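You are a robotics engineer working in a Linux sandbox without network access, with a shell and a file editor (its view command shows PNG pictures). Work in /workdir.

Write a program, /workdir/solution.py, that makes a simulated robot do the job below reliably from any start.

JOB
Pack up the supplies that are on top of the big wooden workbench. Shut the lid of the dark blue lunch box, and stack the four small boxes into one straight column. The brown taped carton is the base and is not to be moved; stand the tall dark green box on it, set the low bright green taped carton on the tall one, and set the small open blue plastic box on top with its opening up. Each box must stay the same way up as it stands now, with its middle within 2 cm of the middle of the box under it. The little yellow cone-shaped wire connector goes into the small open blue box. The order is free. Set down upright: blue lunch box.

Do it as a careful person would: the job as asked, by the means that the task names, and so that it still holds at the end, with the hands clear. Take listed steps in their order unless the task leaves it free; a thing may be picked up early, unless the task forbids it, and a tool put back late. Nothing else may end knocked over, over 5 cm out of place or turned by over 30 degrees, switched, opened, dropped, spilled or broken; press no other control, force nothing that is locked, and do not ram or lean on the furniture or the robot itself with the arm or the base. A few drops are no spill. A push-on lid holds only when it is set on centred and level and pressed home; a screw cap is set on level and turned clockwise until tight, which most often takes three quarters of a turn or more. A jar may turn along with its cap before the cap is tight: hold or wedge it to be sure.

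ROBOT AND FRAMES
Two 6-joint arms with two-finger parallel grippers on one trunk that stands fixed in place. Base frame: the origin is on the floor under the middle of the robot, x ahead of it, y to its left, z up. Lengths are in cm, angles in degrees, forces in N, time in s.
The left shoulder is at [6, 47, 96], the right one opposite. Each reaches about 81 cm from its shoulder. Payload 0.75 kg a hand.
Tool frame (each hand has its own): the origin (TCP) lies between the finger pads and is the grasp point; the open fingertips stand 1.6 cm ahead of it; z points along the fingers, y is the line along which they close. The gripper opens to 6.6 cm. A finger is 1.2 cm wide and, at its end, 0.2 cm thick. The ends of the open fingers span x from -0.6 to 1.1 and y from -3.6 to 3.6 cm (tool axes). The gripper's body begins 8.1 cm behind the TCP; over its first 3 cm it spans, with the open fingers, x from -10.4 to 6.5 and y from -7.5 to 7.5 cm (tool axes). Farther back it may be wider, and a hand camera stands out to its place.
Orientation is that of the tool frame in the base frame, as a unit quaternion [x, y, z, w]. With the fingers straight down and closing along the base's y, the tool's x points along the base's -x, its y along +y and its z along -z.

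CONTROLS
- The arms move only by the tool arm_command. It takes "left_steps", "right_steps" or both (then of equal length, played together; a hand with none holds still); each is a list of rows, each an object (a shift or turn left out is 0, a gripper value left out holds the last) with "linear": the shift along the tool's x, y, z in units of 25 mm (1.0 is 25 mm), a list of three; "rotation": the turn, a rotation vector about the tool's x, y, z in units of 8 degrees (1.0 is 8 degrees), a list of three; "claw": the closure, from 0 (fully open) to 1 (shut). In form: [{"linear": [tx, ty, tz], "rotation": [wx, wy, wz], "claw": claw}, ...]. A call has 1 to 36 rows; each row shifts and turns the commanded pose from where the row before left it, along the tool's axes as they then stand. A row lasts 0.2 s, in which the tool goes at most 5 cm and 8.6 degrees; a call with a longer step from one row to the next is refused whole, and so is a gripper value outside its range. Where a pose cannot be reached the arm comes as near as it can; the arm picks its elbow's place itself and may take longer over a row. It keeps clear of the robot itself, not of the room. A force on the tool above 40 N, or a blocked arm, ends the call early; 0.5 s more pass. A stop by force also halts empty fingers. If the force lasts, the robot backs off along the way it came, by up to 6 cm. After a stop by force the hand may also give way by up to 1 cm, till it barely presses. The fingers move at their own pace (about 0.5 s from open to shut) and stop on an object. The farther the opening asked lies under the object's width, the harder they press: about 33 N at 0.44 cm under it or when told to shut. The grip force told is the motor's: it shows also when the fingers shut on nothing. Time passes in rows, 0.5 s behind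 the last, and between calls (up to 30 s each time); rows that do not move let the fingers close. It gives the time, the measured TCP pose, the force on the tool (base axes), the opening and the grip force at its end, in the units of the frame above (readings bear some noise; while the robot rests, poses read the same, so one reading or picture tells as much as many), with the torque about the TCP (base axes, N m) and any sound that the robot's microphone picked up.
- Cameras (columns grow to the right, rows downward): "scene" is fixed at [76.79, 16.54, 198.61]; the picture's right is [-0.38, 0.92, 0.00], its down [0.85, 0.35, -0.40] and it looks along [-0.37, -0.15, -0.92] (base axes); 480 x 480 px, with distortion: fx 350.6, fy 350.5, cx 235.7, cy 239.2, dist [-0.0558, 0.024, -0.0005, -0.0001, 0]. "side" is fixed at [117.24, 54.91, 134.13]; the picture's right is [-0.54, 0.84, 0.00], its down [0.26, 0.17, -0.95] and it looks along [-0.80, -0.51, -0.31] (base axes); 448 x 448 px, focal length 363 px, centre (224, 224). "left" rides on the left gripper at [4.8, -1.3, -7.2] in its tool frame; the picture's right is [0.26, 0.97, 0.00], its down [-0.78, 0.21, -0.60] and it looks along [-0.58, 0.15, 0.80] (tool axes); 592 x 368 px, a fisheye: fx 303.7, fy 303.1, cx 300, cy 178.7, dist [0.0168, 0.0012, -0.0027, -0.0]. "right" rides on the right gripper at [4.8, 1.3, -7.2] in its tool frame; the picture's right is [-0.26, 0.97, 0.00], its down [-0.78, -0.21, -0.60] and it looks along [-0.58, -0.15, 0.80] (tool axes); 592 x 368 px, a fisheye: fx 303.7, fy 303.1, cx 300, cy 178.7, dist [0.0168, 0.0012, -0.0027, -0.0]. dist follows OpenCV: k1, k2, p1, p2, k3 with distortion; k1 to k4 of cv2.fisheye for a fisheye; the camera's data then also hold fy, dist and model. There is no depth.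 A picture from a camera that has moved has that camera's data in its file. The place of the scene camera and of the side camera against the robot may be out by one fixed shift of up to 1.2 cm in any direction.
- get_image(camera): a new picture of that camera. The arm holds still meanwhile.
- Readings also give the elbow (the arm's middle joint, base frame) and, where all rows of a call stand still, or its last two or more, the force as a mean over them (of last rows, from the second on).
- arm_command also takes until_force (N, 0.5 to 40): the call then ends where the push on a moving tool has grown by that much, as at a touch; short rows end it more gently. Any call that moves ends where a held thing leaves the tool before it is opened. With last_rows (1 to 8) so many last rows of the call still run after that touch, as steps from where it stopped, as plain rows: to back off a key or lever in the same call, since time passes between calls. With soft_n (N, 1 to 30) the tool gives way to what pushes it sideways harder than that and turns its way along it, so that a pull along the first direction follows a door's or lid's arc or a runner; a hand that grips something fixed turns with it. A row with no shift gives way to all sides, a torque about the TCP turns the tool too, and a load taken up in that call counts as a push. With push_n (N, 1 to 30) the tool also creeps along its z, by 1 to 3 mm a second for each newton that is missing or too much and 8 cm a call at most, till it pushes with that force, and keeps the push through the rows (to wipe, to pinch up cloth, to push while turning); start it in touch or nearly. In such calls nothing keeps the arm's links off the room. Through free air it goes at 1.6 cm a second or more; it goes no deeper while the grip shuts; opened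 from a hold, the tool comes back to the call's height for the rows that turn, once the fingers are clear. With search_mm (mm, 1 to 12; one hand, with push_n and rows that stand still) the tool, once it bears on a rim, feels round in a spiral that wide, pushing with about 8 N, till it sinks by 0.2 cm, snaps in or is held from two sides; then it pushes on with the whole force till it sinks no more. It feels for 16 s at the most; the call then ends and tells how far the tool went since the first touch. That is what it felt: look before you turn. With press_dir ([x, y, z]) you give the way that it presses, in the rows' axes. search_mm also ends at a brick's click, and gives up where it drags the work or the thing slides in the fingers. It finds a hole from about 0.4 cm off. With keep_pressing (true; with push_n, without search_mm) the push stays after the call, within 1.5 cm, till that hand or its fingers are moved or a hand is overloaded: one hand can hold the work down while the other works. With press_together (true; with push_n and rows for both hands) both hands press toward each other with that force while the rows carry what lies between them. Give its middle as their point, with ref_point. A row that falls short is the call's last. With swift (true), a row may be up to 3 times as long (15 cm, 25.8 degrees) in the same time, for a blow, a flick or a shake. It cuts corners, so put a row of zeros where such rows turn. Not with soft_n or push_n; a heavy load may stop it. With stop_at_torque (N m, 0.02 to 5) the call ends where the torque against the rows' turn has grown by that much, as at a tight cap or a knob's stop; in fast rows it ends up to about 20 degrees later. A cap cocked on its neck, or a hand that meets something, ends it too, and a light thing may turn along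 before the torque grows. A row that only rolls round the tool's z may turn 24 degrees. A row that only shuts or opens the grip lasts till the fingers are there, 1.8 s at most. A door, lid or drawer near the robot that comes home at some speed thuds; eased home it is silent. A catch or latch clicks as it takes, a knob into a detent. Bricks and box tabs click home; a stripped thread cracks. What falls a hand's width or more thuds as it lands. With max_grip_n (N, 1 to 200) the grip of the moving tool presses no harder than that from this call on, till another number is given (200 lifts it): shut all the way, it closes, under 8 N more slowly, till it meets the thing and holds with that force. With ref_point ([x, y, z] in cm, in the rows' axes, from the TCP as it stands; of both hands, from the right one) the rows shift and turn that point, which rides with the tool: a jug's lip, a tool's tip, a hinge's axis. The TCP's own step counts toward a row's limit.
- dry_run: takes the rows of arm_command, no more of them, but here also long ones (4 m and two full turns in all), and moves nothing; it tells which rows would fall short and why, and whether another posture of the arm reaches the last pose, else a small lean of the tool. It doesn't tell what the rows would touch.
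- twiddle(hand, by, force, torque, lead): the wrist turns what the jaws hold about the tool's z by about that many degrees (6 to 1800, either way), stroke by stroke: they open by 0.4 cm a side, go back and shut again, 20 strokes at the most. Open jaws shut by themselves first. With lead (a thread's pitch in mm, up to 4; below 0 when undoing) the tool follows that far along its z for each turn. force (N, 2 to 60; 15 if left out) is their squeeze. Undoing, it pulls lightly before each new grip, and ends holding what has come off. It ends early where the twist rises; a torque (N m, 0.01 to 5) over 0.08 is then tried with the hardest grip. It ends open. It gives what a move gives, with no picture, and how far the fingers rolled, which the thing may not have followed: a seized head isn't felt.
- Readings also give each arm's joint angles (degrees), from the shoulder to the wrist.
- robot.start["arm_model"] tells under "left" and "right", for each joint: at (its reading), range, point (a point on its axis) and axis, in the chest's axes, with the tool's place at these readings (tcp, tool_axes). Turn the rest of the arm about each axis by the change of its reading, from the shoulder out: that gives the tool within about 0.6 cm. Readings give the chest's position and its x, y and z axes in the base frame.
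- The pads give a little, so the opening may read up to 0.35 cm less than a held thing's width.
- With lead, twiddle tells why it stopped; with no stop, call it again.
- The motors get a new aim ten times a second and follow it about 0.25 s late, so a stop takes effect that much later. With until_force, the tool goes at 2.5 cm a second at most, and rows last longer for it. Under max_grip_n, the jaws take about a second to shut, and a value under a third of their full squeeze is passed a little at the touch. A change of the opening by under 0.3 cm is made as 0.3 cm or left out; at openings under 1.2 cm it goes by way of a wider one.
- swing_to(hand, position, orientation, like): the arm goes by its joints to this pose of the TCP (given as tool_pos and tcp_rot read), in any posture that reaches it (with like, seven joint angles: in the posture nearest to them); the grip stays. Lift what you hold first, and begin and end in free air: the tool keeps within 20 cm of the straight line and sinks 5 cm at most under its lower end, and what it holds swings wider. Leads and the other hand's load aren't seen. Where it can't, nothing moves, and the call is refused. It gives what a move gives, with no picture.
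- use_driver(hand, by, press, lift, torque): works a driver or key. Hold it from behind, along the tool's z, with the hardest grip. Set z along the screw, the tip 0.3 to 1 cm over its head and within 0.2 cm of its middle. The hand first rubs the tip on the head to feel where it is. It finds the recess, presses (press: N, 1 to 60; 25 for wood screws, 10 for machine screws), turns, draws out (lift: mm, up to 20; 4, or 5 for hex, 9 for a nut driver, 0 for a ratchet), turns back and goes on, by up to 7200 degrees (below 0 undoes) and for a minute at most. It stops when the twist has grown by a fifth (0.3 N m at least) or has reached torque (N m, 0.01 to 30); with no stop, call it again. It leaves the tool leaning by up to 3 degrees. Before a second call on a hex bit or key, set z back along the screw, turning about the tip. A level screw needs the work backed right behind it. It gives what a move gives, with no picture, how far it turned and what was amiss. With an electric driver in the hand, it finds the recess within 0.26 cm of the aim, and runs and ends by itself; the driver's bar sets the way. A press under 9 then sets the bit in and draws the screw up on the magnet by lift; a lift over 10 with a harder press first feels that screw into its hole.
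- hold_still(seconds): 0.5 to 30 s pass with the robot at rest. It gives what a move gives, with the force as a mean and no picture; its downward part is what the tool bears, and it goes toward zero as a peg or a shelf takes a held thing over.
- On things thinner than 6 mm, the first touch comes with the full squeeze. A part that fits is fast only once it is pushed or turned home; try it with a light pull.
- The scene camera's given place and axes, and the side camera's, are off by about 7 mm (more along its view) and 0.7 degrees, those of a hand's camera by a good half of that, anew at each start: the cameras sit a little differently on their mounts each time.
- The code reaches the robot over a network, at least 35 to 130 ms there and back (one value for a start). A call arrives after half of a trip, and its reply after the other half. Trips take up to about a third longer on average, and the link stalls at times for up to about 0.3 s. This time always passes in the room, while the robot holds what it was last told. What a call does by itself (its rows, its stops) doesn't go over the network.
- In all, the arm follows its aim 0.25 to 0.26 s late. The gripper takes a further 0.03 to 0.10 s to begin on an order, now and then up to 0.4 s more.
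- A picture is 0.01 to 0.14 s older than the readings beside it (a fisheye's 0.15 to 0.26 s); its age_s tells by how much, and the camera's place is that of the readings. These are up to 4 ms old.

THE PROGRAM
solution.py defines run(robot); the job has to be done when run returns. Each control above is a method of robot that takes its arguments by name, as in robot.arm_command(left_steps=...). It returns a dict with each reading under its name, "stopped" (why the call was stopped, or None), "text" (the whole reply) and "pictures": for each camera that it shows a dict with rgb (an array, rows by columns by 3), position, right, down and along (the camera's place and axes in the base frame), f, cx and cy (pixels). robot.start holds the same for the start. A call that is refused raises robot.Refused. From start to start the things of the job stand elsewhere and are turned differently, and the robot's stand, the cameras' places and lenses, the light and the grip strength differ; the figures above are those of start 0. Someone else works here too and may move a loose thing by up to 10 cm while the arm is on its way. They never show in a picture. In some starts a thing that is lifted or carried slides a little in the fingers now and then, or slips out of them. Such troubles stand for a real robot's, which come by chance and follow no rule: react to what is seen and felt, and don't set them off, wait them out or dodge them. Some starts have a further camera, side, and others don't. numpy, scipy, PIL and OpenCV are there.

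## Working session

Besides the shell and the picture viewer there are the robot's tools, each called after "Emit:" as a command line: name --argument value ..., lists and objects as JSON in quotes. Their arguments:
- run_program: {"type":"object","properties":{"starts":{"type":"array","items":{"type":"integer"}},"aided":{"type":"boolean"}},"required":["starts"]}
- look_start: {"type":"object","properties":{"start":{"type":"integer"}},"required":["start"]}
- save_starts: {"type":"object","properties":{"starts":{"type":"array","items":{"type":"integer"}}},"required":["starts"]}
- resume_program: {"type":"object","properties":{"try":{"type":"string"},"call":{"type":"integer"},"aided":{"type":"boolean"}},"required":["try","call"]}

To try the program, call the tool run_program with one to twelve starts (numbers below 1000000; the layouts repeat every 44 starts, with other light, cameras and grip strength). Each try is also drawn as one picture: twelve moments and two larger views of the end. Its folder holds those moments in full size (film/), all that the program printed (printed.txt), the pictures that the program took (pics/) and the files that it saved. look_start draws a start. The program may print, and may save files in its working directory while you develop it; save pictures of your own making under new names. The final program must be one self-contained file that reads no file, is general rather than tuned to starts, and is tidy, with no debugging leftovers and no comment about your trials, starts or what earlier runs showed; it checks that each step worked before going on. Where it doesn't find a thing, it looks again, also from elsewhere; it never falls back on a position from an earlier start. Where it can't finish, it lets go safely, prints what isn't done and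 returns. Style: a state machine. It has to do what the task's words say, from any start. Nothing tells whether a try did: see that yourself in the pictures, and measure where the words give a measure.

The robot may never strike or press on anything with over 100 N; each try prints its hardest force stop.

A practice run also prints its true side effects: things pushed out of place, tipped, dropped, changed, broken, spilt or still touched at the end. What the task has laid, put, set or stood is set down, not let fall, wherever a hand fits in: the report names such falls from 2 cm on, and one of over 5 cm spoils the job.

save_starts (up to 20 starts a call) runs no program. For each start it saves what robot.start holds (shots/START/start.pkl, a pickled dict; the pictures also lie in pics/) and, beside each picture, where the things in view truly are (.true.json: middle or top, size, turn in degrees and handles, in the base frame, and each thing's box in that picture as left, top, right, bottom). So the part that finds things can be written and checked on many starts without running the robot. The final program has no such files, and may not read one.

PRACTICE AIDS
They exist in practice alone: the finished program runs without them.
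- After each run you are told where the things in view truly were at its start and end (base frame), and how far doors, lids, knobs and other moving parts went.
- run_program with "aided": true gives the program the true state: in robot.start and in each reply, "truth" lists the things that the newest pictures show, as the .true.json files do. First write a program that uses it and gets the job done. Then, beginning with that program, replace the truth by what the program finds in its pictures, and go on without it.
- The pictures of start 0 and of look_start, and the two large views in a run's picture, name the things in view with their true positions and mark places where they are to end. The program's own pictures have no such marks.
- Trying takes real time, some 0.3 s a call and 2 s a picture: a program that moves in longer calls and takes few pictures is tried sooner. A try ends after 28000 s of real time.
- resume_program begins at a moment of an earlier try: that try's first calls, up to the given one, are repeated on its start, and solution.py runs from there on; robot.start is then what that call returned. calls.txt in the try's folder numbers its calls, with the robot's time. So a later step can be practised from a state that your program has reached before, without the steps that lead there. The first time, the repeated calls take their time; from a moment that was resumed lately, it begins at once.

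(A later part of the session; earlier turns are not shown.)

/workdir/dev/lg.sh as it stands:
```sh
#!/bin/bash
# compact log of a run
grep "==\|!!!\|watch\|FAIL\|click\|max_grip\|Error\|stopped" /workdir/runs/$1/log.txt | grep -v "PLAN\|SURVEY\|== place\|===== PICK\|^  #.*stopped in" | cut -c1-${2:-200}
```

Emit:
run_program --starts '[192,202,206,207,209,210,213,217,223,229,234,236]'

```text
start 192: the program ran to its end; ended at 730 s after 408 calls; force stops 1, the hardest at 40 N; side effects: none; picture: runs/059_start192/film.png
truly, at the start (base frame, cm): lunch box lid middle [47.8, -44.0, 101.0], turned to 105.0 degrees (shut 0.0, open 105.0); screw box middle [55.4, -26.2, 97.5], turned 0.0 degrees; box of cabinet screws middle [65.9, -5.5, 93.0], turned -154.0 degrees; box of brads middle [60.7, 3.9, 92.0], turned 0.0 degrees; wall box middle [55.4, 36.5, 93.5], turned 0.0 degrees; wire connector middle [65.6, 21.2, 91.2], turned 52.0 degrees
truly, at the end (base frame, cm): lunch box lid middle [59.2, -44.0, 96.7], turned to -0.0 degrees (shut 0.0, open 105.0); screw box middle [65.6, -5.3, 103.5], turned 27.0 degrees; box of cabinet screws middle [65.9, -5.5, 93.0], turned -154.0 degrees; box of brads middle [65.4, -5.4, 113.0], turned 34.0 degrees; wall box middle [65.4, -5.6, 118.5], turned 35.0 degrees; wire connector middle [63.6, -6.7, 116.0], turned -32.0 degrees; lunch box middle [59.0, -44.0, 92.2], turned 90.0 degrees
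truly, parts that move: lunch box lid turns from 0 (shut) to 105 (open) degrees: 105 at the start, -0 to 105 on the way, -0 at the end; hanging cleat first screw slides from 0 (shut) to 18 (open) mm: 0 at the start, 0 to 0 on the way, 0 at the end; hanging cleat second screw slides from 0 (shut) to 18 (open) mm: 0 at the start, 0 to 0 on the way, 0 at the end
The job is done.

start 202: the program ran to its end; ended at 512 s after 302 calls; force stops 0; side effects: none; picture: runs/059_start202/film.png
truly, at the start (base frame, cm): lunch box lid middle [42.8, -39.0, 101.0], turned to 105.0 degrees (shut 0.0, open 105.0); screw box middle [64.8, -12.8, 97.5], turned 0.0 degrees; box of cabinet screws middle [61.8, -0.6, 93.0], turned 125.0 degrees; box of brads middle [59.8, 11.7, 92.0], turned 0.0 degrees; wall box middle [57.1, 28.0, 93.5], turned 0.0 degrees; wire connector middle [54.0, 18.5, 91.2], turned -13.0 degrees
truly, at the end (base frame, cm): lunch box lid middle [54.5, -39.0, 96.7], turned to -0.0 degrees (shut 0.0, open 105.0); screw box middle [61.8, -0.7, 103.5], turned 50.0 degrees; box of cabinet screws middle [61.8, -0.6, 93.0], turned 125.0 degrees; box of brads middle [61.9, -0.5, 113.0], turned -39.0 degrees; wall box middle [61.6, -0.6, 118.5], turned -40.0 degrees; wire connector middle [63.3, -2.4, 116.0], turned -153.0 degrees; lunch box middle [54.2, -39.0, 92.2], turned 90.0 degrees
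truly, parts that move: lunch box lid turns from 0 (shut) to 105 (open) degrees: 105 at the start, -0 to 105 on the way, -0 at the end; hanging cleat first screw slides from 0 (shut) to 18 (open) mm: 0 at the start, 0 to 0 on the way, 0 at the end; hanging cleat second screw slides from 0 (shut) to 18 (open) mm: 0 at the start, 0 to 0 on the way, 0 at the end
The job is done.

start 206: the program ran to its end; ended at 601 s after 285 calls; force stops 0; side effects: none; picture: runs/059_start206/film.png
truly, at the start (base frame, cm): lunch box lid middle [42.8, -29.0, 101.0], turned to 105.0 degrees (shut 0.0, open 105.0); screw box middle [61.9, -8.9, 97.5], turned 0.0 degrees; box of cabinet screws middle [63.6, 4.7, 93.0], turned 170.0 degrees; box of brads middle [60.1, 28.5, 92.0], turned 0.0 degrees; wall box middle [49.8, 48.0, 93.5], turned 0.0 degrees; wire connector middle [48.0, 38.7, 91.2], turned 51.0 degrees; lunch box middle [54.0, -29.0, 92.1], turned 90.0 degrees
truly, at the end (base frame, cm): lunch box lid middle [54.3, -29.0, 96.7], turned to -0.0 degrees (shut 0.0, open 105.0); screw box middle [63.4, 4.6, 103.5], turned 156.0 degrees; box of cabinet screws middle [63.6, 4.7, 93.0], turned 170.0 degrees; box of brads middle [63.4, 4.9, 113.0], turned -32.0 degrees; wall box middle [63.2, 4.9, 118.5], turned -32.0 degrees; wire connector middle [63.2, 4.8, 116.6], turned 50.0 degrees; lunch box middle [54.1, -29.0, 92.2], turned 90.0 degrees
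truly, parts that move: lunch box lid turns from 0 (shut) to 105 (open) degrees: 105 at the start, -0 to 105 on the way, -0 at the end; hanging cleat first screw slides from 0 (shut) to 18 (open) mm: 0 at the start, 0 to 0 on the way, 0 at the end; hanging cleat second screw slides from 0 (shut) to 18 (open) mm: 0 at the start, 0 to 0 on the way, 0 at the end; nailing block first nail slides from 0 (shut) to 25 (open) mm: 0 at the start, 0 to 0 on the way, 0 at the end
The job is done.

start 207: the program ran to its end; ended at 706 s after 336 calls; force stops 0; side effects: none; picture: runs/059_start207/film.png
truly, at the start (base frame, cm): lunch box lid middle [42.8, -44.0, 101.0], turned to 105.0 degrees (shut 0.0, open 105.0); screw box middle [54.5, -23.2, 97.5], turned 0.0 degrees; box of cabinet screws middle [58.5, -5.3, 93.0], turned 167.0 degrees; box of brads middle [62.6, 13.0, 92.0], turned 0.0 degrees; wall box middle [57.5, 39.5, 93.5], turned 0.0 degrees; wire connector middle [60.4, 21.4, 91.2], turned 153.0 degrees
truly, at the end (base frame, cm): lunch box lid middle [54.4, -43.9, 96.7], turned to -0.0 degrees (shut 0.0, open 105.0); screw box middle [58.4, -5.5, 103.5], turned 9.0 degrees; box of cabinet screws middle [58.5, -5.3, 93.0], turned 167.0 degrees; box of brads middle [58.5, -5.7, 113.0], turned 23.0 degrees; wall box middle [58.6, -6.0, 118.5], turned 32.0 degrees; wire connector middle [58.7, -5.0, 116.6], turned 110.0 degrees; lunch box middle [54.1, -43.9, 92.2], turned 90.0 degrees
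truly, parts that move: lunch box lid turns from 0 (shut) to 105 (open) degrees: 105 at the start, -0 to 105 on the way, -0 at the end; hanging cleat first screw slides from 0 (shut) to 18 (open) mm: 0 at the start, 0 to 0 on the way, 0 at the end; hanging cleat second screw slides from 0 (shut) to 18 (open) mm: 0 at the start, 0 to 0 on the way, 0 at the end
The job is done.

start 209: the program ran to its end; ended at 545 s after 295 calls; force stops 0; side effects: none; picture: runs/059_start209/film.png
truly, at the start (base frame, cm): lunch box lid middle [42.8, -39.0, 101.0], turned to 105.0 degrees (shut 0.0, open 105.0); screw box middle [63.3, -19.9, 97.5], turned 0.0 degrees; box of cabinet screws middle [58.8, -3.0, 93.0], turned 111.0 degrees; box of brads middle [60.4, 18.7, 92.0], turned 0.0 degrees; wall box middle [55.7, 34.1, 93.5], turned 0.0 degrees; wire connector middle [61.9, 13.3, 91.2], turned -118.0 degrees; lunch box middle [54.0, -39.0, 92.1], turned 90.0 degrees
truly, at the end (base frame, cm): lunch box lid middle [53.9, -39.1, 96.7], turned to -0.0 degrees (shut 0.0, open 105.0); screw box middle [58.9, -3.1, 103.5], turned 59.0 degrees; box of cabinet screws middle [58.8, -3.0, 93.0], turned 111.0 degrees; box of brads middle [58.9, -3.3, 113.0], turned 43.0 degrees; wall box middle [59.1, -3.0, 118.5], turned -39.0 degrees; wire connector middle [60.5, -5.0, 116.0], turned 143.0 degrees; lunch box middle [53.7, -39.1, 92.2], turned 90.0 degrees
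truly, parts that move: lunch box lid turns from 0 (shut) to 105 (open) degrees: 105 at the start, -0 to 105 on the way, -0 at the end; hanging cleat first screw slides from 0 (shut) to 18 (open) mm: 0 at the start, 0 to 0 on the way, 0 at the end; hanging cleat second screw slides from 0 (shut) to 18 (open) mm: 0 at the start, 0 to 0 on the way, 0 at the end
The job is done.

start 210: the program ran to its end; ended at 606 s after 388 calls; force stops 1, the hardest at 40 N; side effects: none; picture: runs/059_start210/film.png
truly, at the start (base frame, cm): lunch box lid middle [42.8, -29.0, 101.0], turned to 105.0 degrees (shut 0.0, open 105.0); screw box middle [54.5, -8.8, 97.5], turned 0.0 degrees; box of cabinet screws middle [66.2, 5.6, 93.0], turned -126.0 degrees; box of brads middle [57.6, 21.3, 92.0], turned 0.0 degrees; wall box middle [59.4, 38.0, 93.5], turned 0.0 degrees; wire connector middle [49.8, 18.5, 91.2], turned 117.0 degrees; lunch box middle [54.0, -29.0, 92.1], turned 90.0 degrees
truly, at the end (base frame, cm): lunch box lid middle [54.0, -29.1, 96.7], turned to -0.0 degrees (shut 0.0, open 105.0); screw box middle [65.9, 5.3, 103.5], turned 158.0 degrees; box of cabinet screws middle [66.2, 5.6, 93.0], turned -126.0 degrees; box of brads middle [65.6, 5.7, 113.0], turned -37.0 degrees; wall box middle [65.5, 6.0, 118.5], turned -36.0 degrees; wire connector middle [67.6, 3.7, 116.0], turned -55.0 degrees; lunch box middle [53.8, -29.1, 92.2], turned 90.0 degrees
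truly, parts that move: lunch box lid turns from 0 (shut) to 105 (open) degrees: 105 at the start, -0 to 105 on the way, -0 at the end; hanging cleat second screw slides from 0 (shut) to 18 (open) mm: 0 at the start, 0 to 0 on the way, 0 at the end; hanging cleat first screw slides from 0 (shut) to 18 (open) mm: 0 at the start, 0 to 0 on the way, 0 at the end; voltage pen power button slides from 0 (shut) to 3 (open) mm: -0 at the start, -0 to -0 on the way, -0 at the end
The job is done.

start 213: the program ran to its end; ended at 747 s after 469 calls; force stops 0; side effects: none; picture: runs/059_start213/film.png
truly, at the start (base frame, cm): lunch box lid middle [47.8, -44.0, 101.0], turned to 105.0 degrees (shut 0.0, open 105.0); screw box middle [66.4, -20.2, 97.5], turned 0.0 degrees; box of cabinet screws middle [66.5, -7.4, 93.0], turned 35.0 degrees; box of brads middle [56.5, 7.9, 92.0], turned 0.0 degrees; wall box middle [68.5, 37.2, 93.5], turned 0.0 degrees; wire connector middle [61.5, 23.5, 91.2], turned 77.0 degrees
truly, at the end (base frame, cm): lunch box lid middle [59.2, -44.0, 96.7], turned to -0.0 degrees (shut 0.0, open 105.0); screw box middle [66.6, -7.6, 103.5], turned 41.0 degrees; box of cabinet screws middle [66.5, -7.4, 93.0], turned 35.0 degrees; box of brads middle [66.4, -7.8, 113.0], turned 33.0 degrees; wall box middle [66.3, -7.9, 118.5], turned 34.0 degrees; wire connector middle [68.1, -8.2, 116.6], turned 149.0 degrees; lunch box middle [58.9, -44.0, 92.2], turned 90.0 degrees
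truly, parts that move: lunch box lid turns from 0 (shut) to 105 (open) degrees: 105 at the start, -0 to 105 on the way, -0 at the end; hanging cleat first screw slides from 0 (shut) to 18 (open) mm: 0 at the start, 0 to 0 on the way, 0 at the end; hanging cleat second screw slides from 0 (shut) to 18 (open) mm: 0 at the start, 0 to 0 on the way, 0 at the end; heat gun switch turns from 0 (shut) to 50 (open) degrees: -0 at the start, -0 to -0 on the way, -0 at the end
The job is done.

start 217: the program ran to its end; ended at 825 s after 445 calls; force stops 6, the hardest at 40 N; side effects: none; picture: runs/059_start217/film.png
truly, at the start (base frame, cm): lunch box lid middle [47.8, -34.0, 101.0], turned to 105.0 degrees (shut 0.0, open 105.0); screw box middle [69.0, -10.6, 97.5], turned 0.0 degrees; box of cabinet screws middle [56.7, 15.6, 93.0], turned 82.0 degrees; box of brads middle [67.6, 17.8, 92.0], turned 0.0 degrees; wall box middle [57.5, 32.5, 93.5], turned 0.0 degrees; wire connector middle [70.5, 31.0, 91.2], turned -103.0 degrees; lunch box middle [59.0, -34.0, 92.1], turned 90.0 degrees
truly, at the end (base frame, cm): lunch box lid middle [59.5, -34.0, 96.7], turned to -0.0 degrees (shut 0.0, open 105.0); screw box middle [57.0, 15.4, 103.5], turned -78.0 degrees; box of cabinet screws middle [56.7, 15.6, 93.0], turned 82.0 degrees; box of brads middle [57.4, 16.0, 112.9], turned -66.0 degrees; wall box middle [57.4, 16.2, 118.4], turned -58.0 degrees; wire connector middle [57.3, 15.3, 115.9], turned 117.0 degrees
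truly, parts that move: lunch box lid turns from 0 (shut) to 105 (open) degrees: 105 at the start, -0 to 105 on the way, -0 at the end; hanging cleat first screw slides from 0 (shut) to 18 (open) mm: 0 at the start, 0 to 0 on the way, 0 at the end; hanging cleat second screw slides from 0 (shut) to 18 (open) mm: 0 at the start, 0 to 0 on the way, 0 at the end; heat gun switch turns from 0 (shut) to 50 (open) degrees: -0 at the start, -0 to -0 on the way, -0 at the end
The job is done.

start 223: the program ran to its end; ended at 502 s after 286 calls; force stops 0; side effects: none; picture: runs/059_start223/film.png
truly, at the start (base frame, cm): lunch box lid middle [42.8, -39.0, 101.0], turned to 105.0 degrees (shut 0.0, open 105.0); screw box middle [64.8, -17.7, 97.5], turned 0.0 degrees; box of cabinet screws middle [58.1, -1.7, 93.0], turned -125.0 degrees; box of brads middle [65.8, 16.8, 92.0], turned 0.0 degrees; wall box middle [57.3, 30.6, 93.5], turned 0.0 degrees; wire connector middle [46.9, 12.1, 91.2], turned -42.0 degrees; lunch box middle [54.0, -39.0, 92.1], turned 90.0 degrees
truly, at the end (base frame, cm): lunch box lid middle [54.4, -39.0, 96.7], turned to -0.0 degrees (shut 0.0, open 105.0); screw box middle [58.0, -1.8, 103.5], turned 56.0 degrees; box of cabinet screws middle [58.1, -1.7, 93.0], turned -125.0 degrees; box of brads middle [57.9, -1.6, 113.0], turned -43.0 degrees; wall box middle [57.9, -1.6, 118.5], turned -42.0 degrees; wire connector middle [61.0, -2.5, 116.0], turned 90.0 degrees; lunch box middle [54.1, -39.0, 92.2], turned 90.0 degrees
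truly, parts that move: lunch box lid turns from 0 (shut) to 105 (open) degrees: 105 at the start, -0 to 105 on the way, -0 at the end; hanging cleat first screw slides from 0 (shut) to 18 (open) mm: 0 at the start, 0 to 0 on the way, 0 at the end; hanging cleat second screw slides from 0 (shut) to 18 (open) mm: 0 at the start, 0 to 0 on the way, 0 at the end
The job is done.

start 229: the program ran to its end; ended at 607 s after 339 calls; force stops 1, the hardest at 40 N; side effects: none; picture: runs/059_start229/film.png
truly, at the start (base frame, cm): lunch box lid middle [42.8, -39.0, 101.0], turned to 105.0 degrees (shut 0.0, open 105.0); screw box middle [52.0, -7.9, 97.5], turned 0.0 degrees; box of cabinet screws middle [62.1, 0.7, 93.0], turned -95.0 degrees; box of brads middle [49.6, 13.7, 92.0], turned 0.0 degrees; wall box middle [66.7, 36.5, 93.5], turned 0.0 degrees; wire connector middle [59.4, 19.4, 91.2], turned -47.0 degrees; lunch box middle [54.0, -39.0, 92.1], turned 90.0 degrees
truly, at the end (base frame, cm): lunch box lid middle [54.1, -39.0, 96.7], turned to -0.0 degrees (shut 0.0, open 105.0); screw box middle [62.3, 0.5, 103.5], turned 47.0 degrees; box of cabinet screws middle [62.1, 0.7, 93.0], turned -95.0 degrees; box of brads middle [62.8, 0.9, 113.0], turned -42.0 degrees; wall box middle [62.7, 1.1, 118.5], turned -42.0 degrees; wire connector middle [63.3, 0.1, 116.6], turned 57.0 degrees; lunch box middle [53.8, -39.0, 92.2], turned 90.0 degrees
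truly, parts that move: lunch box lid turns from 0 (shut) to 105 (open) degrees: 105 at the start, -0 to 105 on the way, -0 at the end; hanging cleat first screw slides from 0 (shut) to 18 (open) mm: 0 at the start, 0 to 0 on the way, 0 at the end; hanging cleat second screw slides from 0 (shut) to 18 (open) mm: 0 at the start, 0 to 0 on the way, 0 at the end; heat gun switch turns from 0 (shut) to 50 (open) degrees: -0 at the start, -0 to -0 on the way, -0 at the end
STOW: the wire connector slipped out of the fingers
The job is done.

start 234: the program ran to its end; ended at 683 s after 343 calls; force stops 2, the hardest at 40 N; side effects: none; picture: runs/059_start234/film.png
truly, at the start (base frame, cm): lunch box lid middle [42.8, -39.0, 101.0], turned to 105.0 degrees (shut 0.0, open 105.0); screw box middle [49.1, -2.3, 97.5], turned 0.0 degrees; box of cabinet screws middle [62.4, -1.9, 93.0], turned 23.0 degrees; box of brads middle [48.3, 12.5, 92.0], turned 0.0 degrees; wall box middle [55.1, 34.1, 93.5], turned 0.0 degrees; wire connector middle [62.1, 24.7, 91.2], turned 43.0 degrees
truly, at the end (base frame, cm): lunch box lid middle [54.3, -39.0, 96.7], turned to -0.0 degrees (shut 0.0, open 105.0); screw box middle [62.5, -2.2, 103.5], turned 30.0 degrees; box of cabinet screws middle [62.4, -1.9, 93.0], turned 23.0 degrees; box of brads middle [62.5, -2.0, 112.9], turned -144.0 degrees; wall box middle [62.1, -1.8, 118.4], turned -143.0 degrees; wire connector middle [59.8, -2.4, 115.9], turned 77.0 degrees; lunch box middle [54.0, -39.0, 92.2], turned 90.0 degrees
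truly, parts that move: lunch box lid turns from 0 (shut) to 105 (open) degrees: 105 at the start, -0 to 105 on the way, -0 at the end; hanging cleat first screw slides from 0 (shut) to 18 (open) mm: 0 at the start, 0 to 0 on the way, 0 at the end
The job is done.

start 236: the program ran to its end; ended at 723 s after 406 calls; force stops 0; side effects: none; picture: runs/059_start236/film.png
truly, at the start (base frame, cm): lunch box lid middle [47.8, -44.0, 101.0], turned to 105.0 degrees (shut 0.0, open 105.0); screw box middle [55.4, -26.2, 97.5], turned 0.0 degrees; box of cabinet screws middle [65.9, -5.5, 93.0], turned -154.0 degrees; box of brads middle [60.7, 3.9, 92.0], turned 0.0 degrees; wall box middle [55.4, 36.5, 93.5], turned 0.0 degrees; wire connector middle [65.6, 21.2, 91.2], turned 52.0 degrees
truly, at the end (base frame, cm): lunch box lid middle [59.1, -44.0, 96.7], turned to -0.0 degrees (shut 0.0, open 105.0); screw box middle [65.6, -5.5, 103.5], turned 26.0 degrees; box of cabinet screws middle [65.9, -5.5, 93.0], turned -154.0 degrees; box of brads middle [65.7, -5.5, 113.0], turned 33.0 degrees; wall box middle [65.6, -5.7, 118.5], turned 34.0 degrees; wire connector middle [64.2, -5.4, 116.6], turned -21.0 degrees; lunch box middle [58.8, -44.0, 92.2], turned 90.0 degrees
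truly, parts that move: lunch box lid turns from 0 (shut) to 105 (open) degrees: 105 at the start, -0 to 105 on the way, -0 at the end; hanging cleat second screw slides from 0 (shut) to 18 (open) mm: 0 at the start, 0 to 0 on the way, 0 at the end
The job is done.
```

```bash
cd /workdir/dev; cp -r parts parts_v10; cat parts/*.py > final_v4.py; for s in 217 234 229 210 192; do echo "--- $s"; grep -B1 "passed its limit" ../runs/059_start$s/log.txt | grep -v '!!!!\|^--' | cut -c1-125; done; ./lg.sh 059_start217 150 | grep -v stopped
```

```text
--- 217
  #299 t584 l swing_to [ 63.13  25.87 117.61] q [ 12  32  32  27  75 -37] F [-29   6 -21] w 4.9 18.6   
  #300 t585 l swing_to [ 61.9   25.12 118.05] q [ 13  30  35  27  75 -38] F [-27   5 -19] w 4.9 19.0  stopped (left hand): th
  #302 t587 l swing_to [ 61.91  25.24 117.93] q [ 13  30  35  26  75 -38] F [11 -3 -2] w 4.9 19.2   
  #303 t588 l swing_to [ 61.28  24.98 118.22] q [ 13  29  37  27  75 -40] F [-30   7 -22] w 4.9 19.7  stopped (left hand): th
  #304 t589 l swing_to [ 61.27  25.05 118.21] q [ 13  29  37  27  75 -40] F [22 -5 13] w 4.9 19.5   
  #305 t590 l swing_to [ 61.34  25.2  118.16] q [ 13  29  37  26  75 -40] F [-1  1 -2] w 4.9 18.9  stopped (left hand): the f
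  #307 t592 l swing_to [ 61.3   25.36 118.02] q [ 13  29  37  26  75 -40] F [  1   0 -10] w 4.9 18.9   
  #308 t592 l swing_to [ 61.35  25.47 118.06] q [ 13  29  37  25  75 -40] F [-19   5 -16] w 4.9 19.9  stopped (left hand): th
  #309 t593 l swing_to [ 61.31  25.54 118.05] q [ 13  29  37  25  75 -40] F [-6  1 -8] w 4.9 19.6   
  #310 t595 l swing_to [ 61.37  25.71 118.03] q [ 13  28  37  25  75 -40] F [-2  2 -3] w 4.9 19.5  stopped (left hand): the f
  #312 t596 l swing_to [ 61.31  25.72 117.97] q [ 13  28  37  24  75 -40] F [30 -6 12] w 4.9 20.0   
  #313 t598 l swing_to [ 60.43  24.44 118.29] q [ 14  27  40  28  74 -41] F [-19   4 -14] w 4.9 19.7  stopped (left hand): th
--- 234
  #197 t400 r swing_to [ 59.71  -3.   114.86] q [40 40 32 -4 48  5] F [ 2  3 -7] w 4.92 18.3   
  #198 t401 r swing_to [ 59.85  -3.26 114.28] q [40 39 34 -4 48  5] F [15 11  9] w 4.92 17.4  stopped (right hand): the force
    follow miss [-0.06  0.01 -0.27  0.12  0.76 -0.18] dq [0.01 0.08 0.06 0.14 0.39 0.48] moved [-0.1 -0.4  0.1  0.  -0.3 -0.7
  #203 t406 r swing_to [ 59.87  -3.44 114.16] q [40 38 35 -4 47  4] F [15 12  9] w 4.92 17.6  stopped (right hand): the force
--- 229
  #239 t428 l swing_to [ 60.13   2.98 113.92] q [39 38 37  3 44 -2] F [ 16 -12   0] w 4.89 21.6   
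  #240 t428 l swing_to [ 60.01   3.08 113.94] q [39 38 38  3 43 -2] F [-21  16 -13] w 4.89 20.8  stopped (left hand): the for
--- 210
  #182 t291 l swing_to [ 53.45   1.28 104.39] q [ 29  42  61  88  59 -98] F [14 -9 -3] w 5.85 23.4   
  #183 t292 l 30 [ 53.95   4.29 102.77] q [ 26  41  66  86  61 -99] F [-20   9  -5] w 5.85 23.0  stopped in row 5 (left hand)
--- 192
  #193 t420 r swing_to [ 54.5   -0.57 117.15] q [ 47  34  37 -14  50  18] F [-19 -21 -17] w 4.91 18.2   
  #194 t422 r swing_to [ 55.03  -1.93 117.21] q [ 45  32  40 -11  49  16] F [-20 -22 -16] w 4.91 18.3  stopped (right hand): 
===== ALIGN cpu 8
===== LID cpu 10
  #20 t44 r 2 [ 30.85 -51.3  121.93] q [-10 -25  85   0 100   0] F [6 0 3] w 0.0 13.2 {'max_grip_n': 10}  
  #29 t70 r 6 [ 63.47 -33.58  99.7 ] q [12 30 63  4 60 -2] F [7 3 9] w 0.0 13.3   ['heard: click']
    == touched at -0.1 above goal ()
== left open blue box pitch 28 [-0.   0.   0.7] gate 9.2 (array([56.94, 42.  , 93.5 ]), 15) None
  #51 t129 l 2 [57.68 31.46 94.63] q [  24   16  114 -117   23  126] F [-11   3   4] w 5.63 14.0 {'max_grip_n': 15}  
===== SET_ASIDE cpu 33
    == touched at -0.0 above goal ()
== left wire connector pitch 50 [-0.25 -0.25  0.78] gate 5.0 None None
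  #76 t189 l 2 [70.26 30.37 92.23] q [15 41 64 -3 34 -2] F [-3  2  4] w 2.35 8.9 {'max_grip_n': 10}  
===== STOW cpu 37
    == held rel [-0.76  0.33  9.24] true None
    == drop tips [ 0.5  0.  -0.1] tilt 7.5 gate 5.4
    == held rel [-0.45  0.34  7.15] true None
    == held rel [-0.37  0.31  6.09] true None
    == in: believed [0.35 0.31 0.64] tips [ 0.48 -0.05 -0.14]  
    == holds True count 61 ray [  8.8    0.13 -20.44]  
== right tall dark green box pitch 12 [-1.12  0.    3.5 ] gate 6.8 (array([56.94,  0.  , 97.5 ]), 0) None
  #137 t298 r 2 [ 67.77 -11.2  100.56] q [ 40  46  58 -86  36  96] F [-10  -6   1] w 5.83 24.5 {'max_grip_n': 25}  
===== SET_ASIDE cpu 65
    == touched at 0.0 above goal ()
===== PULL cpu 85
== left bright green carton pitch 65 [-4.04  0.42  1.66] gate 5.1 (array([67.48, 25.28, 92.  ]), 0) None
== left tall dark green box pitch 12 [-1.12  0.    3.5 ] gate 6.8 (array([ 56.55,  16.61, 103.5 ]), -75) brown carton
  #228 t458 l 2 [ 55.49  -1.94 101.61] q [ 58  52  48 -84  56  91] F [-9 11  2] w 5.83 24.8 {'max_grip_n': 25}  
===== STACK cpu 106
    watch off [-3.79  2.8   3.93] lean 1.1 d27 el8
    watch off [ 0.23 -0.01  1.35] lean 0.5 d28 el13
    == touched at 0.2 above goal ()
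    watch off [0.19 0.22 0.18] lean 0.7 d29 el15
    watch off [0.2  0.23 0.1 ] lean 0.1 d29 el15
== left bright green carton pitch 40 [-3.6  0.   0.9] gate 5.3 (array([ 56.76,  16.84, 113.  ]), -67) tall dark green box
  #289 t568 l 2 [65.32 23.14 92.95] q [ 19  33  80  30  19 -42] F [-9  3  4] w 4.9 20.1 {'max_grip_n': 20}  
===== STACK cpu 121
    watch off [-4.17  2.46  4.53] lean 2.0 d27 el-8
    watch off [0.18 0.36 1.29] lean 1.4 d28 el-1
    watch off [0.27 0.09 1.58] lean 0.7 d28 el-2
    == touched at 0.1 above goal ()
    watch off [0.28 0.45 0.16] lean 0.8 d28 el1
    watch off [0.3  0.57 0.13] lean 0.1 d28 el1
== left open blue box pitch 24 [-0.   0.   0.7] gate 9.0 (array([ 57.05,  17.38, 118.5 ]), -58) bright green carton
  #383 t711 l 2 [57.83 39.57 94.78] q [  19   16  118 -119   34  133] F [-12   4   2] w 5.63 14.6 {'max_grip_n': 15}  
===== STACK cpu 152
    watch off [-4.27  2.65  4.26] lean 1.3 d28 el-5
    watch off [0.16 0.01 1.39] lean 0.2 d29 el1
    == touched at 0.1 above goal ()
    watch off [-0.06  0.17  0.09] lean 1.0 d29 el3
    watch off [-0.13  0.21  0.09] lean 0.1 d29 el3
===== CHECK cpu 159
    == pile tall dark green box [ 0.31 -0.23  0.  ] 
    == pile bright green carton [0.4  0.59 0.  ] 
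    == pile open blue box [-0.08  0.28  0.  ] 
===== FINISH cpu 175
```

View /workdir/runs/059_start217/film.png

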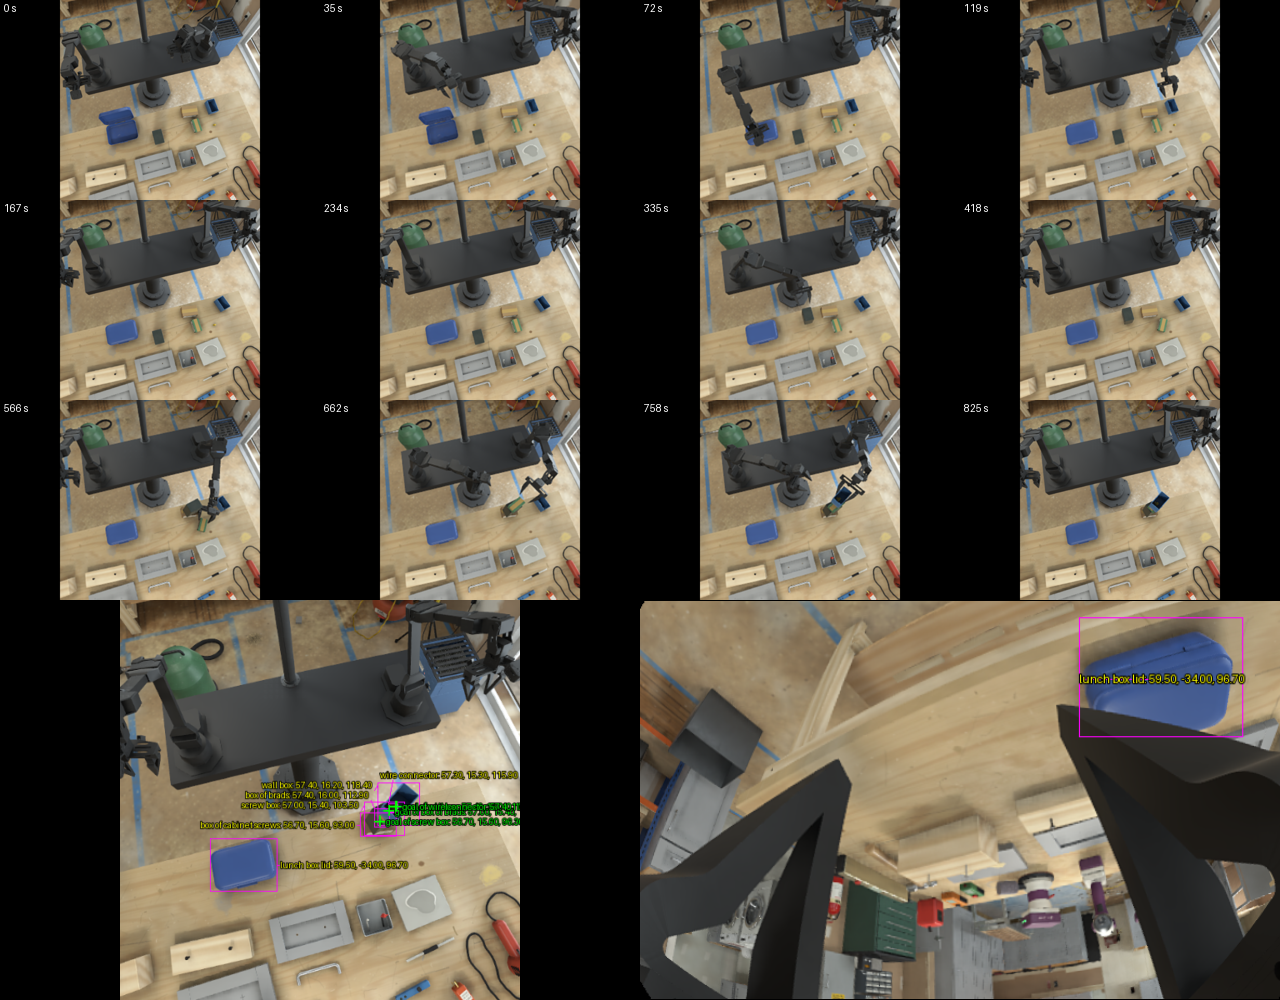

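Emit:
run_program --starts '[199,200,201,203,204,205,208,211,212,214,215,216]'

```text
start 199: the program ran to its end; ended at 768 s after 422 calls; force stops 1, the hardest at 40 N; side effects: none; picture: runs/060_start199/film.png
truly, at the start (base frame, cm): lunch box lid middle [42.8, -49.0, 101.0], turned to 105.0 degrees (shut 0.0, open 105.0); screw box middle [56.7, -25.3, 97.5], turned 0.0 degrees; box of cabinet screws middle [66.2, -7.7, 93.0], turned 27.0 degrees; box of brads middle [53.2, 5.9, 92.0], turned 0.0 degrees; wall box middle [62.2, 13.5, 93.5], turned 0.0 degrees; wire connector middle [47.1, 25.9, 91.2], turned -93.0 degrees
truly, at the end (base frame, cm): lunch box lid middle [54.4, -49.0, 96.7], turned to -0.0 degrees (shut 0.0, open 105.0); screw box middle [66.1, -8.0, 103.5], turned 42.0 degrees; box of cabinet screws middle [66.2, -7.7, 93.0], turned 27.0 degrees; box of brads middle [66.2, -8.1, 113.0], turned 34.0 degrees; wall box middle [66.2, -8.2, 118.5], turned 34.0 degrees; wire connector middle [66.5, -7.4, 116.0], turned 40.0 degrees; lunch box middle [54.1, -49.0, 92.2], turned 90.0 degrees
truly, parts that move: lunch box lid turns from 0 (shut) to 105 (open) degrees: 105 at the start, -0 to 105 on the way, -0 at the end; voltage pen power button slides from 0 (shut) to 3 (open) mm: -0 at the start, -0 to -0 on the way, -0 at the end
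STOW: the wire connector does not show in the open box
Not done: the wire connector was not found; the wire connector is not in the open box

start 200: the program ran to its end; ended at 521 s after 236 calls; force stops 0; side effects: none; picture: runs/060_start200/film.png
truly, at the start (base frame, cm): lunch box lid middle [42.8, -29.0, 101.0], turned to 105.0 degrees (shut 0.0, open 105.0); screw box middle [48.9, -5.5, 97.5], turned 0.0 degrees; box of cabinet screws middle [49.4, 5.8, 93.0], turned -122.0 degrees; box of brads middle [53.1, 17.0, 92.0], turned 0.0 degrees; wall box middle [50.6, 42.1, 93.5], turned 0.0 degrees; wire connector middle [56.8, 35.6, 91.2], turned -36.0 degrees; lunch box middle [54.0, -29.0, 92.1], turned 90.0 degrees
truly, at the end (base frame, cm): lunch box lid middle [54.4, -29.0, 96.7], turned to -0.0 degrees (shut 0.0, open 105.0); screw box middle [49.4, 5.8, 103.5], turned 58.0 degrees; box of cabinet screws middle [49.4, 5.8, 93.0], turned -122.0 degrees; box of brads middle [49.7, 6.3, 113.0], turned -83.0 degrees; wall box middle [49.8, 6.6, 118.5], turned -45.0 degrees; wire connector middle [50.1, 6.8, 116.6], turned -108.0 degrees; lunch box middle [54.1, -29.0, 92.2], turned 90.0 degrees
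truly, parts that move: lunch box lid turns from 0 (shut) to 105 (open) degrees: 105 at the start, -0 to 105 on the way, -0 at the end; hanging cleat first screw slides from 0 (shut) to 18 (open) mm: 0 at the start, 0 to 0 on the way, 0 at the end; hanging cleat second screw slides from 0 (shut) to 18 (open) mm: 0 at the start, 0 to 0 on the way, 0 at the end
The job is done.

start 201: the program ran to its end; ended at 495 s after 224 calls; force stops 0; side effects: none; picture: runs/060_start201/film.png
truly, at the start (base frame, cm): lunch box lid middle [42.8, -29.0, 101.0], turned to 105.0 degrees (shut 0.0, open 105.0); screw box middle [62.7, -7.3, 97.5], turned 0.0 degrees; box of cabinet screws middle [53.5, 6.6, 93.0], turned -120.0 degrees; box of brads middle [53.0, 21.3, 92.0], turned 0.0 degrees; wall box middle [49.0, 54.0, 93.5], turned 0.0 degrees; wire connector middle [61.9, 23.8, 91.2], turned 158.0 degrees; lunch box middle [54.0, -29.0, 92.1], turned 90.0 degrees
truly, at the end (base frame, cm): lunch box lid middle [54.1, -29.0, 96.7], turned to -0.0 degrees (shut 0.0, open 105.0); screw box middle [53.3, 6.3, 103.5], turned 60.0 degrees; box of cabinet screws middle [53.5, 6.6, 93.0], turned -120.0 degrees; box of brads middle [53.3, 6.8, 113.0], turned -60.0 degrees; wall box middle [53.4, 7.0, 118.5], turned -41.0 degrees; wire connector middle [51.5, 8.6, 116.0], turned 142.0 degrees; lunch box middle [53.9, -29.0, 92.2], turned 90.0 degrees
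truly, parts that move: lunch box lid turns from 0 (shut) to 105 (open) degrees: 105 at the start, -0 to 105 on the way, -0 at the end; hanging cleat first screw slides from 0 (shut) to 18 (open) mm: 0 at the start, 0 to 0 on the way, 0 at the end; hanging cleat second screw slides from 0 (shut) to 18 (open) mm: 0 at the start, 0 to 0 on the way, 0 at the end
The job is done.

start 203: the program ran to its end; ended at 528 s after 248 calls; force stops 0; side effects: none; picture: runs/060_start203/film.png
truly, at the start (base frame, cm): lunch box lid middle [42.8, -39.0, 101.0], turned to 105.0 degrees (shut 0.0, open 105.0); screw box middle [49.4, -12.7, 97.5], turned 0.0 degrees; box of cabinet screws middle [50.0, -2.0, 93.0], turned -110.0 degrees; box of brads middle [55.1, 16.6, 92.0], turned 0.0 degrees; wall box middle [53.0, 41.3, 93.5], turned 0.0 degrees; wire connector middle [56.5, 9.7, 91.2], turned 82.0 degrees
truly, at the end (base frame, cm): lunch box lid middle [54.3, -39.0, 96.7], turned to -0.0 degrees (shut 0.0, open 105.0); screw box middle [50.1, -1.7, 103.5], turned 68.0 degrees; box of cabinet screws middle [50.0, -2.0, 93.0], turned -110.0 degrees; box of brads middle [50.3, -1.0, 113.0], turned -57.0 degrees; wall box middle [50.1, -0.9, 118.5], turned -49.0 degrees; wire connector middle [50.8, -0.1, 116.0], turned 129.0 degrees; lunch box middle [54.1, -39.0, 92.2], turned 90.0 degrees
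truly, parts that move: lunch box lid turns from 0 (shut) to 105 (open) degrees: 105 at the start, -0 to 105 on the way, -0 at the end; hanging cleat first screw slides from 0 (shut) to 18 (open) mm: 0 at the start, 0 to 0 on the way, 0 at the end; hanging cleat second screw slides from 0 (shut) to 18 (open) mm: 0 at the start, 0 to 0 on the way, 0 at the end
The job is done.

start 204: the program ran to its end; ended at 704 s after 332 calls; force stops 0; side effects: none; picture: runs/060_start204/film.png
truly, at the start (base frame, cm): lunch box lid middle [42.8, -39.0, 101.0], turned to 105.0 degrees (shut 0.0, open 105.0); screw box middle [51.0, -17.0, 97.5], turned 0.0 degrees; box of cabinet screws middle [51.6, -0.3, 93.0], turned 107.0 degrees; box of brads middle [56.9, 10.2, 92.0], turned 0.0 degrees; wall box middle [54.9, 36.1, 93.5], turned 0.0 degrees; wire connector middle [48.2, 21.8, 91.2], turned 126.0 degrees
truly, at the end (base frame, cm): lunch box lid middle [54.3, -39.0, 96.7], turned to -0.0 degrees (shut 0.0, open 105.0); screw box middle [51.6, -0.2, 103.4], turned 85.0 degrees; box of cabinet screws middle [51.6, -0.3, 93.0], turned 107.0 degrees; box of brads middle [51.6, 0.3, 112.9], turned -44.0 degrees; wall box middle [51.5, 0.1, 118.4], turned -47.0 degrees; wire connector middle [53.3, -2.2, 115.9], turned -133.0 degrees; lunch box middle [54.0, -39.0, 92.2], turned 90.0 degrees
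truly, parts that move: lunch box lid turns from 0 (shut) to 105 (open) degrees: 105 at the start, -0 to 105 on the way, -0 at the end; hanging cleat second screw slides from 0 (shut) to 18 (open) mm: 0 at the start, 0 to 0 on the way, 0 at the end
STACK: the bright green carton slipped out of the fingers
The job is done.

start 205: the program ran to its end; ended at 728 s after 372 calls; force stops 0; side effects: none; picture: runs/060_start205/film.png
truly, at the start (base frame, cm): lunch box lid middle [42.8, -29.0, 101.0], turned to 105.0 degrees (shut 0.0, open 105.0); screw box middle [60.0, -2.6, 97.5], turned 0.0 degrees; box of cabinet screws middle [54.3, 13.7, 93.0], turned -90.0 degrees; box of brads middle [58.7, 24.3, 92.0], turned 0.0 degrees; wall box middle [50.6, 44.2, 93.5], turned 0.0 degrees; wire connector middle [61.6, 37.5, 91.2], turned 65.0 degrees; lunch box middle [54.0, -29.0, 92.1], turned 90.0 degrees
truly, at the end (base frame, cm): lunch box lid middle [54.0, -29.0, 96.7], turned to -0.0 degrees (shut 0.0, open 105.0); screw box middle [54.4, 13.7, 103.5], turned 96.0 degrees; box of cabinet screws middle [54.3, 13.7, 93.0], turned -90.0 degrees; box of brads middle [54.2, 14.1, 113.0], turned -83.0 degrees; wall box middle [54.3, 14.6, 118.5], turned -43.0 degrees; wire connector middle [54.8, 15.2, 116.0], turned 143.0 degrees; lunch box middle [53.8, -29.0, 92.2], turned 90.0 degrees
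truly, parts that move: lunch box lid turns from 0 (shut) to 105 (open) degrees: 105 at the start, -0 to 105 on the way, -0 at the end; hanging cleat first screw slides from 0 (shut) to 18 (open) mm: 0 at the start, 0 to 0 on the way, 0 at the end; hanging cleat second screw slides from 0 (shut) to 18 (open) mm: 0 at the start, 0 to 0 on the way, 0 at the end; heat gun switch turns from 0 (shut) to 50 (open) degrees: -0 at the start, -0 to -0 on the way, -0 at the end; nailing block first nail slides from 0 (shut) to 25 (open) mm: 0 at the start, 0 to 0 on the way, 0 at the end
The job is done.

start 208: the program ran to its end; ended at 650 s after 345 calls; force stops 0; side effects: none; picture: runs/060_start208/film.png
truly, at the start (base frame, cm): lunch box lid middle [42.8, -44.0, 101.0], turned to 105.0 degrees (shut 0.0, open 105.0); screw box middle [64.7, -23.9, 97.5], turned 0.0 degrees; box of cabinet screws middle [56.2, -8.9, 93.0], turned -49.0 degrees; box of brads middle [49.1, 20.7, 92.0], turned 0.0 degrees; wall box middle [57.9, 32.7, 93.5], turned 0.0 degrees; wire connector middle [51.3, 14.5, 91.2], turned 126.0 degrees; lunch box middle [54.0, -44.0, 92.1], turned 90.0 degrees
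truly, at the end (base frame, cm): lunch box lid middle [54.0, -44.0, 96.7], turned to -0.0 degrees (shut 0.0, open 105.0); screw box middle [55.6, -9.1, 103.5], turned -17.0 degrees; box of cabinet screws middle [56.2, -8.9, 93.0], turned -49.0 degrees; box of brads middle [55.4, -9.1, 113.0], turned 16.0 degrees; wall box middle [55.4, -9.4, 118.5], turned 18.0 degrees; wire connector middle [58.2, -7.7, 116.0], turned 168.0 degrees; lunch box middle [53.8, -44.0, 92.2], turned 90.0 degrees
truly, parts that move: lunch box lid turns from 0 (shut) to 105 (open) degrees: 105 at the start, -0 to 105 on the way, -0 at the end; hanging cleat first screw slides from 0 (shut) to 18 (open) mm: 0 at the start, 0 to 0 on the way, 0 at the end
The job is done.

start 211: the program ran to its end; ended at 601 s after 219 calls; force stops 0; side effects: none; picture: runs/060_start211/film.png
truly, at the start (base frame, cm): lunch box lid middle [42.8, -49.0, 101.0], turned to 105.0 degrees (shut 0.0, open 105.0); screw box middle [67.1, -20.3, 97.5], turned 0.0 degrees; box of cabinet screws middle [61.5, -6.0, 93.0], turned 87.0 degrees; box of brads middle [48.4, 3.1, 92.0], turned 0.0 degrees; wall box middle [66.0, 30.2, 93.5], turned 0.0 degrees; wire connector middle [57.3, 5.0, 91.2], turned 21.0 degrees
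truly, at the end (base frame, cm): lunch box lid middle [54.5, -49.0, 96.7], turned to -0.0 degrees (shut 0.0, open 105.0); screw box middle [77.8, -14.9, 97.5], turned 79.0 degrees; box of cabinet screws middle [61.5, -6.0, 93.0], turned 87.0 degrees; box of brads middle [48.4, 3.1, 92.0], turned 0.0 degrees; wall box middle [66.0, 30.2, 93.5], turned 0.0 degrees; wire connector middle [68.3, 29.2, 91.0], turned 12.0 degrees; lunch box middle [54.2, -49.0, 92.1], turned 90.0 degrees
truly, parts that move: lunch box lid turns from 0 (shut) to 105 (open) degrees: 105 at the start, -0 to 105 on the way, -0 at the end; heat gun switch turns from 0 (shut) to 50 (open) degrees: -0 at the start, -0 to -0 on the way, -0 at the end; hanging cleat first screw slides from 0 (shut) to 18 (open) mm: 0 at the start, 0 to 0 on the way, 0 at the end; voltage pen power button slides from 0 (shut) to 3 (open) mm: -0 at the start, -0 to -0 on the way, -0 at the end
PICK: the fingers missed the tall dark green box
PICK: the fingers missed the tall dark green box
PLAN: no arm can take the tall dark green box to the column
PLAN: no arm can take the tall dark green box to the column
PLAN: no arm can take the tall dark green box to the column
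PLAN: no arm can take the tall dark green box to the column
PLAN: no arm can take the tall dark green box to the column
Not done: the tall dark green box is not on the column; the bright green carton is not on the column; the open blue box is not on the column

start 212: the program ran to its end; ended at 649 s after 218 calls; force stops 0; side effects: none; picture: runs/060_start212/film.png
truly, at the start (base frame, cm): lunch box lid middle [42.8, -39.0, 101.0], turned to 105.0 degrees (shut 0.0, open 105.0); screw box middle [61.5, -10.0, 97.5], turned 0.0 degrees; box of cabinet screws middle [57.5, 0.8, 93.0], turned 165.0 degrees; box of brads middle [60.3, 9.9, 92.0], turned 0.0 degrees; wall box middle [61.4, 37.8, 93.5], turned 0.0 degrees; wire connector middle [56.5, 32.3, 91.2], turned 96.0 degrees; lunch box middle [54.0, -39.0, 92.1], turned 90.0 degrees
truly, at the end (base frame, cm): lunch box lid middle [54.2, -39.0, 96.7], turned to -0.0 degrees (shut 0.0, open 105.0); screw box middle [68.1, -10.1, 97.5], turned -37.0 degrees; box of cabinet screws middle [57.5, 0.8, 93.0], turned 165.0 degrees; box of brads middle [60.5, 15.1, 92.0], turned 0.0 degrees; wall box middle [61.4, 37.8, 93.5], turned 0.0 degrees; wire connector middle [63.5, 38.2, 91.0], turned -97.0 degrees; lunch box middle [53.9, -39.0, 92.2], turned 90.0 degrees
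truly, parts that move: lunch box lid turns from 0 (shut) to 105 (open) degrees: 105 at the start, -0 to 105 on the way, -0 at the end; hanging cleat first screw slides from 0 (shut) to 18 (open) mm: 0 at the start, 0 to 0 on the way, 0 at the end; hanging cleat second screw slides from 0 (shut) to 18 (open) mm: 0 at the start, 0 to 0 on the way, 0 at the end; heat gun switch turns from 0 (shut) to 50 (open) degrees: -0 at the start, -0 to -0 on the way, -0 at the end
PICK: the wire connector does not show in front of the fingers
PULL: something holds up the left arm
PICK: the fingers missed the tall dark green box
PLAN: no arm can take the tall dark green box to the column
PLAN: no arm can take the tall dark green box to the column
PLAN: no arm can take the tall dark green box to the column
PLAN: no arm can take the tall dark green box to the column
PLAN: no arm can take the tall dark green box to the column
Not done: the tall dark green box is not on the column; the bright green carton is not on the column; the open blue box is not on the column

start 214: the program ran to its end; ended at 504 s after 261 calls; force stops 0; side effects: none; picture: runs/060_start214/film.png
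truly, at the start (base frame, cm): lunch box lid middle [42.8, -29.0, 101.0], turned to 105.0 degrees (shut 0.0, open 105.0); screw box middle [57.2, -0.2, 97.5], turned 0.0 degrees; box of cabinet screws middle [59.1, 10.3, 93.0], turned 13.0 degrees; box of brads middle [58.0, 25.0, 92.0], turned 0.0 degrees; wall box middle [64.2, 34.1, 93.5], turned 0.0 degrees; wire connector middle [49.9, 43.8, 91.2], turned 48.0 degrees; lunch box middle [54.0, -29.0, 92.1], turned 90.0 degrees
truly, at the end (base frame, cm): lunch box lid middle [54.2, -28.9, 96.7], turned to -0.0 degrees (shut 0.0, open 105.0); screw box middle [58.9, 9.7, 103.5], turned 5.0 degrees; box of cabinet screws middle [59.1, 10.3, 93.0], turned 13.0 degrees; box of brads middle [58.5, 9.6, 113.0], turned -17.0 degrees; wall box middle [58.5, 9.8, 118.5], turned -18.0 degrees; wire connector middle [59.4, 9.4, 116.0], turned 52.0 degrees; lunch box middle [54.0, -28.9, 92.2], turned 90.0 degrees
truly, parts that move: lunch box lid turns from 0 (shut) to 105 (open) degrees: 105 at the start, -0 to 105 on the way, -0 at the end; hanging cleat first screw slides from 0 (shut) to 18 (open) mm: 0 at the start, 0 to 0 on the way, 0 at the end; hanging cleat second screw slides from 0 (shut) to 18 (open) mm: 0 at the start, 0 to 0 on the way, 0 at the end; heat gun switch turns from 0 (shut) to 50 (open) degrees: -0 at the start, -0 to -0 on the way, -0 at the end
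The job is done.

start 215: the program ran to its end; ended at 657 s after 320 calls; force stops 0; side effects: none; picture: runs/060_start215/film.png
truly, at the start (base frame, cm): lunch box lid middle [42.8, -49.0, 101.0], turned to 105.0 degrees (shut 0.0, open 105.0); screw box middle [66.3, -23.1, 97.5], turned 0.0 degrees; box of cabinet screws middle [54.9, -7.4, 93.0], turned 17.0 degrees; box of brads middle [66.1, 8.6, 92.0], turned 0.0 degrees; wall box middle [49.5, 29.8, 93.5], turned 0.0 degrees; wire connector middle [46.1, 1.5, 91.2], turned 93.0 degrees
truly, at the end (base frame, cm): lunch box lid middle [54.2, -49.0, 96.7], turned to -0.0 degrees (shut 0.0, open 105.0); screw box middle [54.7, -7.5, 103.5], turned 17.0 degrees; box of cabinet screws middle [54.9, -7.4, 93.0], turned 17.0 degrees; box of brads middle [54.7, -7.6, 113.0], turned 17.0 degrees; wall box middle [54.8, -7.9, 118.5], turned 24.0 degrees; wire connector middle [53.6, -7.5, 116.0], turned 174.0 degrees; lunch box middle [53.9, -49.0, 92.2], turned 90.0 degrees
truly, parts that move: lunch box lid turns from 0 (shut) to 105 (open) degrees: 105 at the start, -0 to 105 on the way, -0 at the end; hanging cleat first screw slides from 0 (shut) to 18 (open) mm: 0 at the start, 0 to 0 on the way, 0 at the end; hanging cleat second screw slides from 0 (shut) to 18 (open) mm: 0 at the start, 0 to 0 on the way, 0 at the end; voltage pen power button slides from 0 (shut) to 3 (open) mm: -0 at the start, -0 to -0 on the way, -0 at the end; heat gun switch turns from 0 (shut) to 50 (open) degrees: -0 at the start, -0 to -0 on the way, -0 at the end
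The job is done.

start 216: the program ran to its end; ended at 758 s after 397 calls; force stops 0; side effects: none; picture: runs/060_start216/film.png
truly, at the start (base frame, cm): lunch box lid middle [47.8, -44.0, 101.0], turned to 105.0 degrees (shut 0.0, open 105.0); screw box middle [69.0, -25.1, 97.5], turned 0.0 degrees; box of cabinet screws middle [67.0, -14.7, 93.0], turned 28.0 degrees; box of brads middle [62.6, 11.2, 92.0], turned 0.0 degrees; wall box middle [55.8, 27.6, 93.5], turned 0.0 degrees; wire connector middle [51.3, 17.8, 91.2], turned -58.0 degrees
truly, at the end (base frame, cm): lunch box lid middle [59.2, -43.9, 96.7], turned to -0.0 degrees (shut 0.0, open 105.0); screw box middle [66.8, -14.8, 103.5], turned 29.0 degrees; box of cabinet screws middle [67.0, -14.7, 93.0], turned 28.0 degrees; box of brads middle [66.9, -15.1, 113.0], turned 27.0 degrees; wall box middle [66.8, -15.3, 118.5], turned 29.0 degrees; wire connector middle [67.0, -14.8, 116.6], turned -19.0 degrees; lunch box middle [58.9, -43.9, 92.2], turned 90.0 degrees
truly, parts that move: lunch box lid turns from 0 (shut) to 105 (open) degrees: 105 at the start, -0 to 105 on the way, -0 at the end; hanging cleat second screw slides from 0 (shut) to 18 (open) mm: 0 at the start, 0 to 0 on the way, 0 at the end; hanging cleat first screw slides from 0 (shut) to 18 (open) mm: 0 at the start, 0 to 0 on the way, 0 at the end
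PICK: the wire connector does not show in front of the fingers
The job is done.
```

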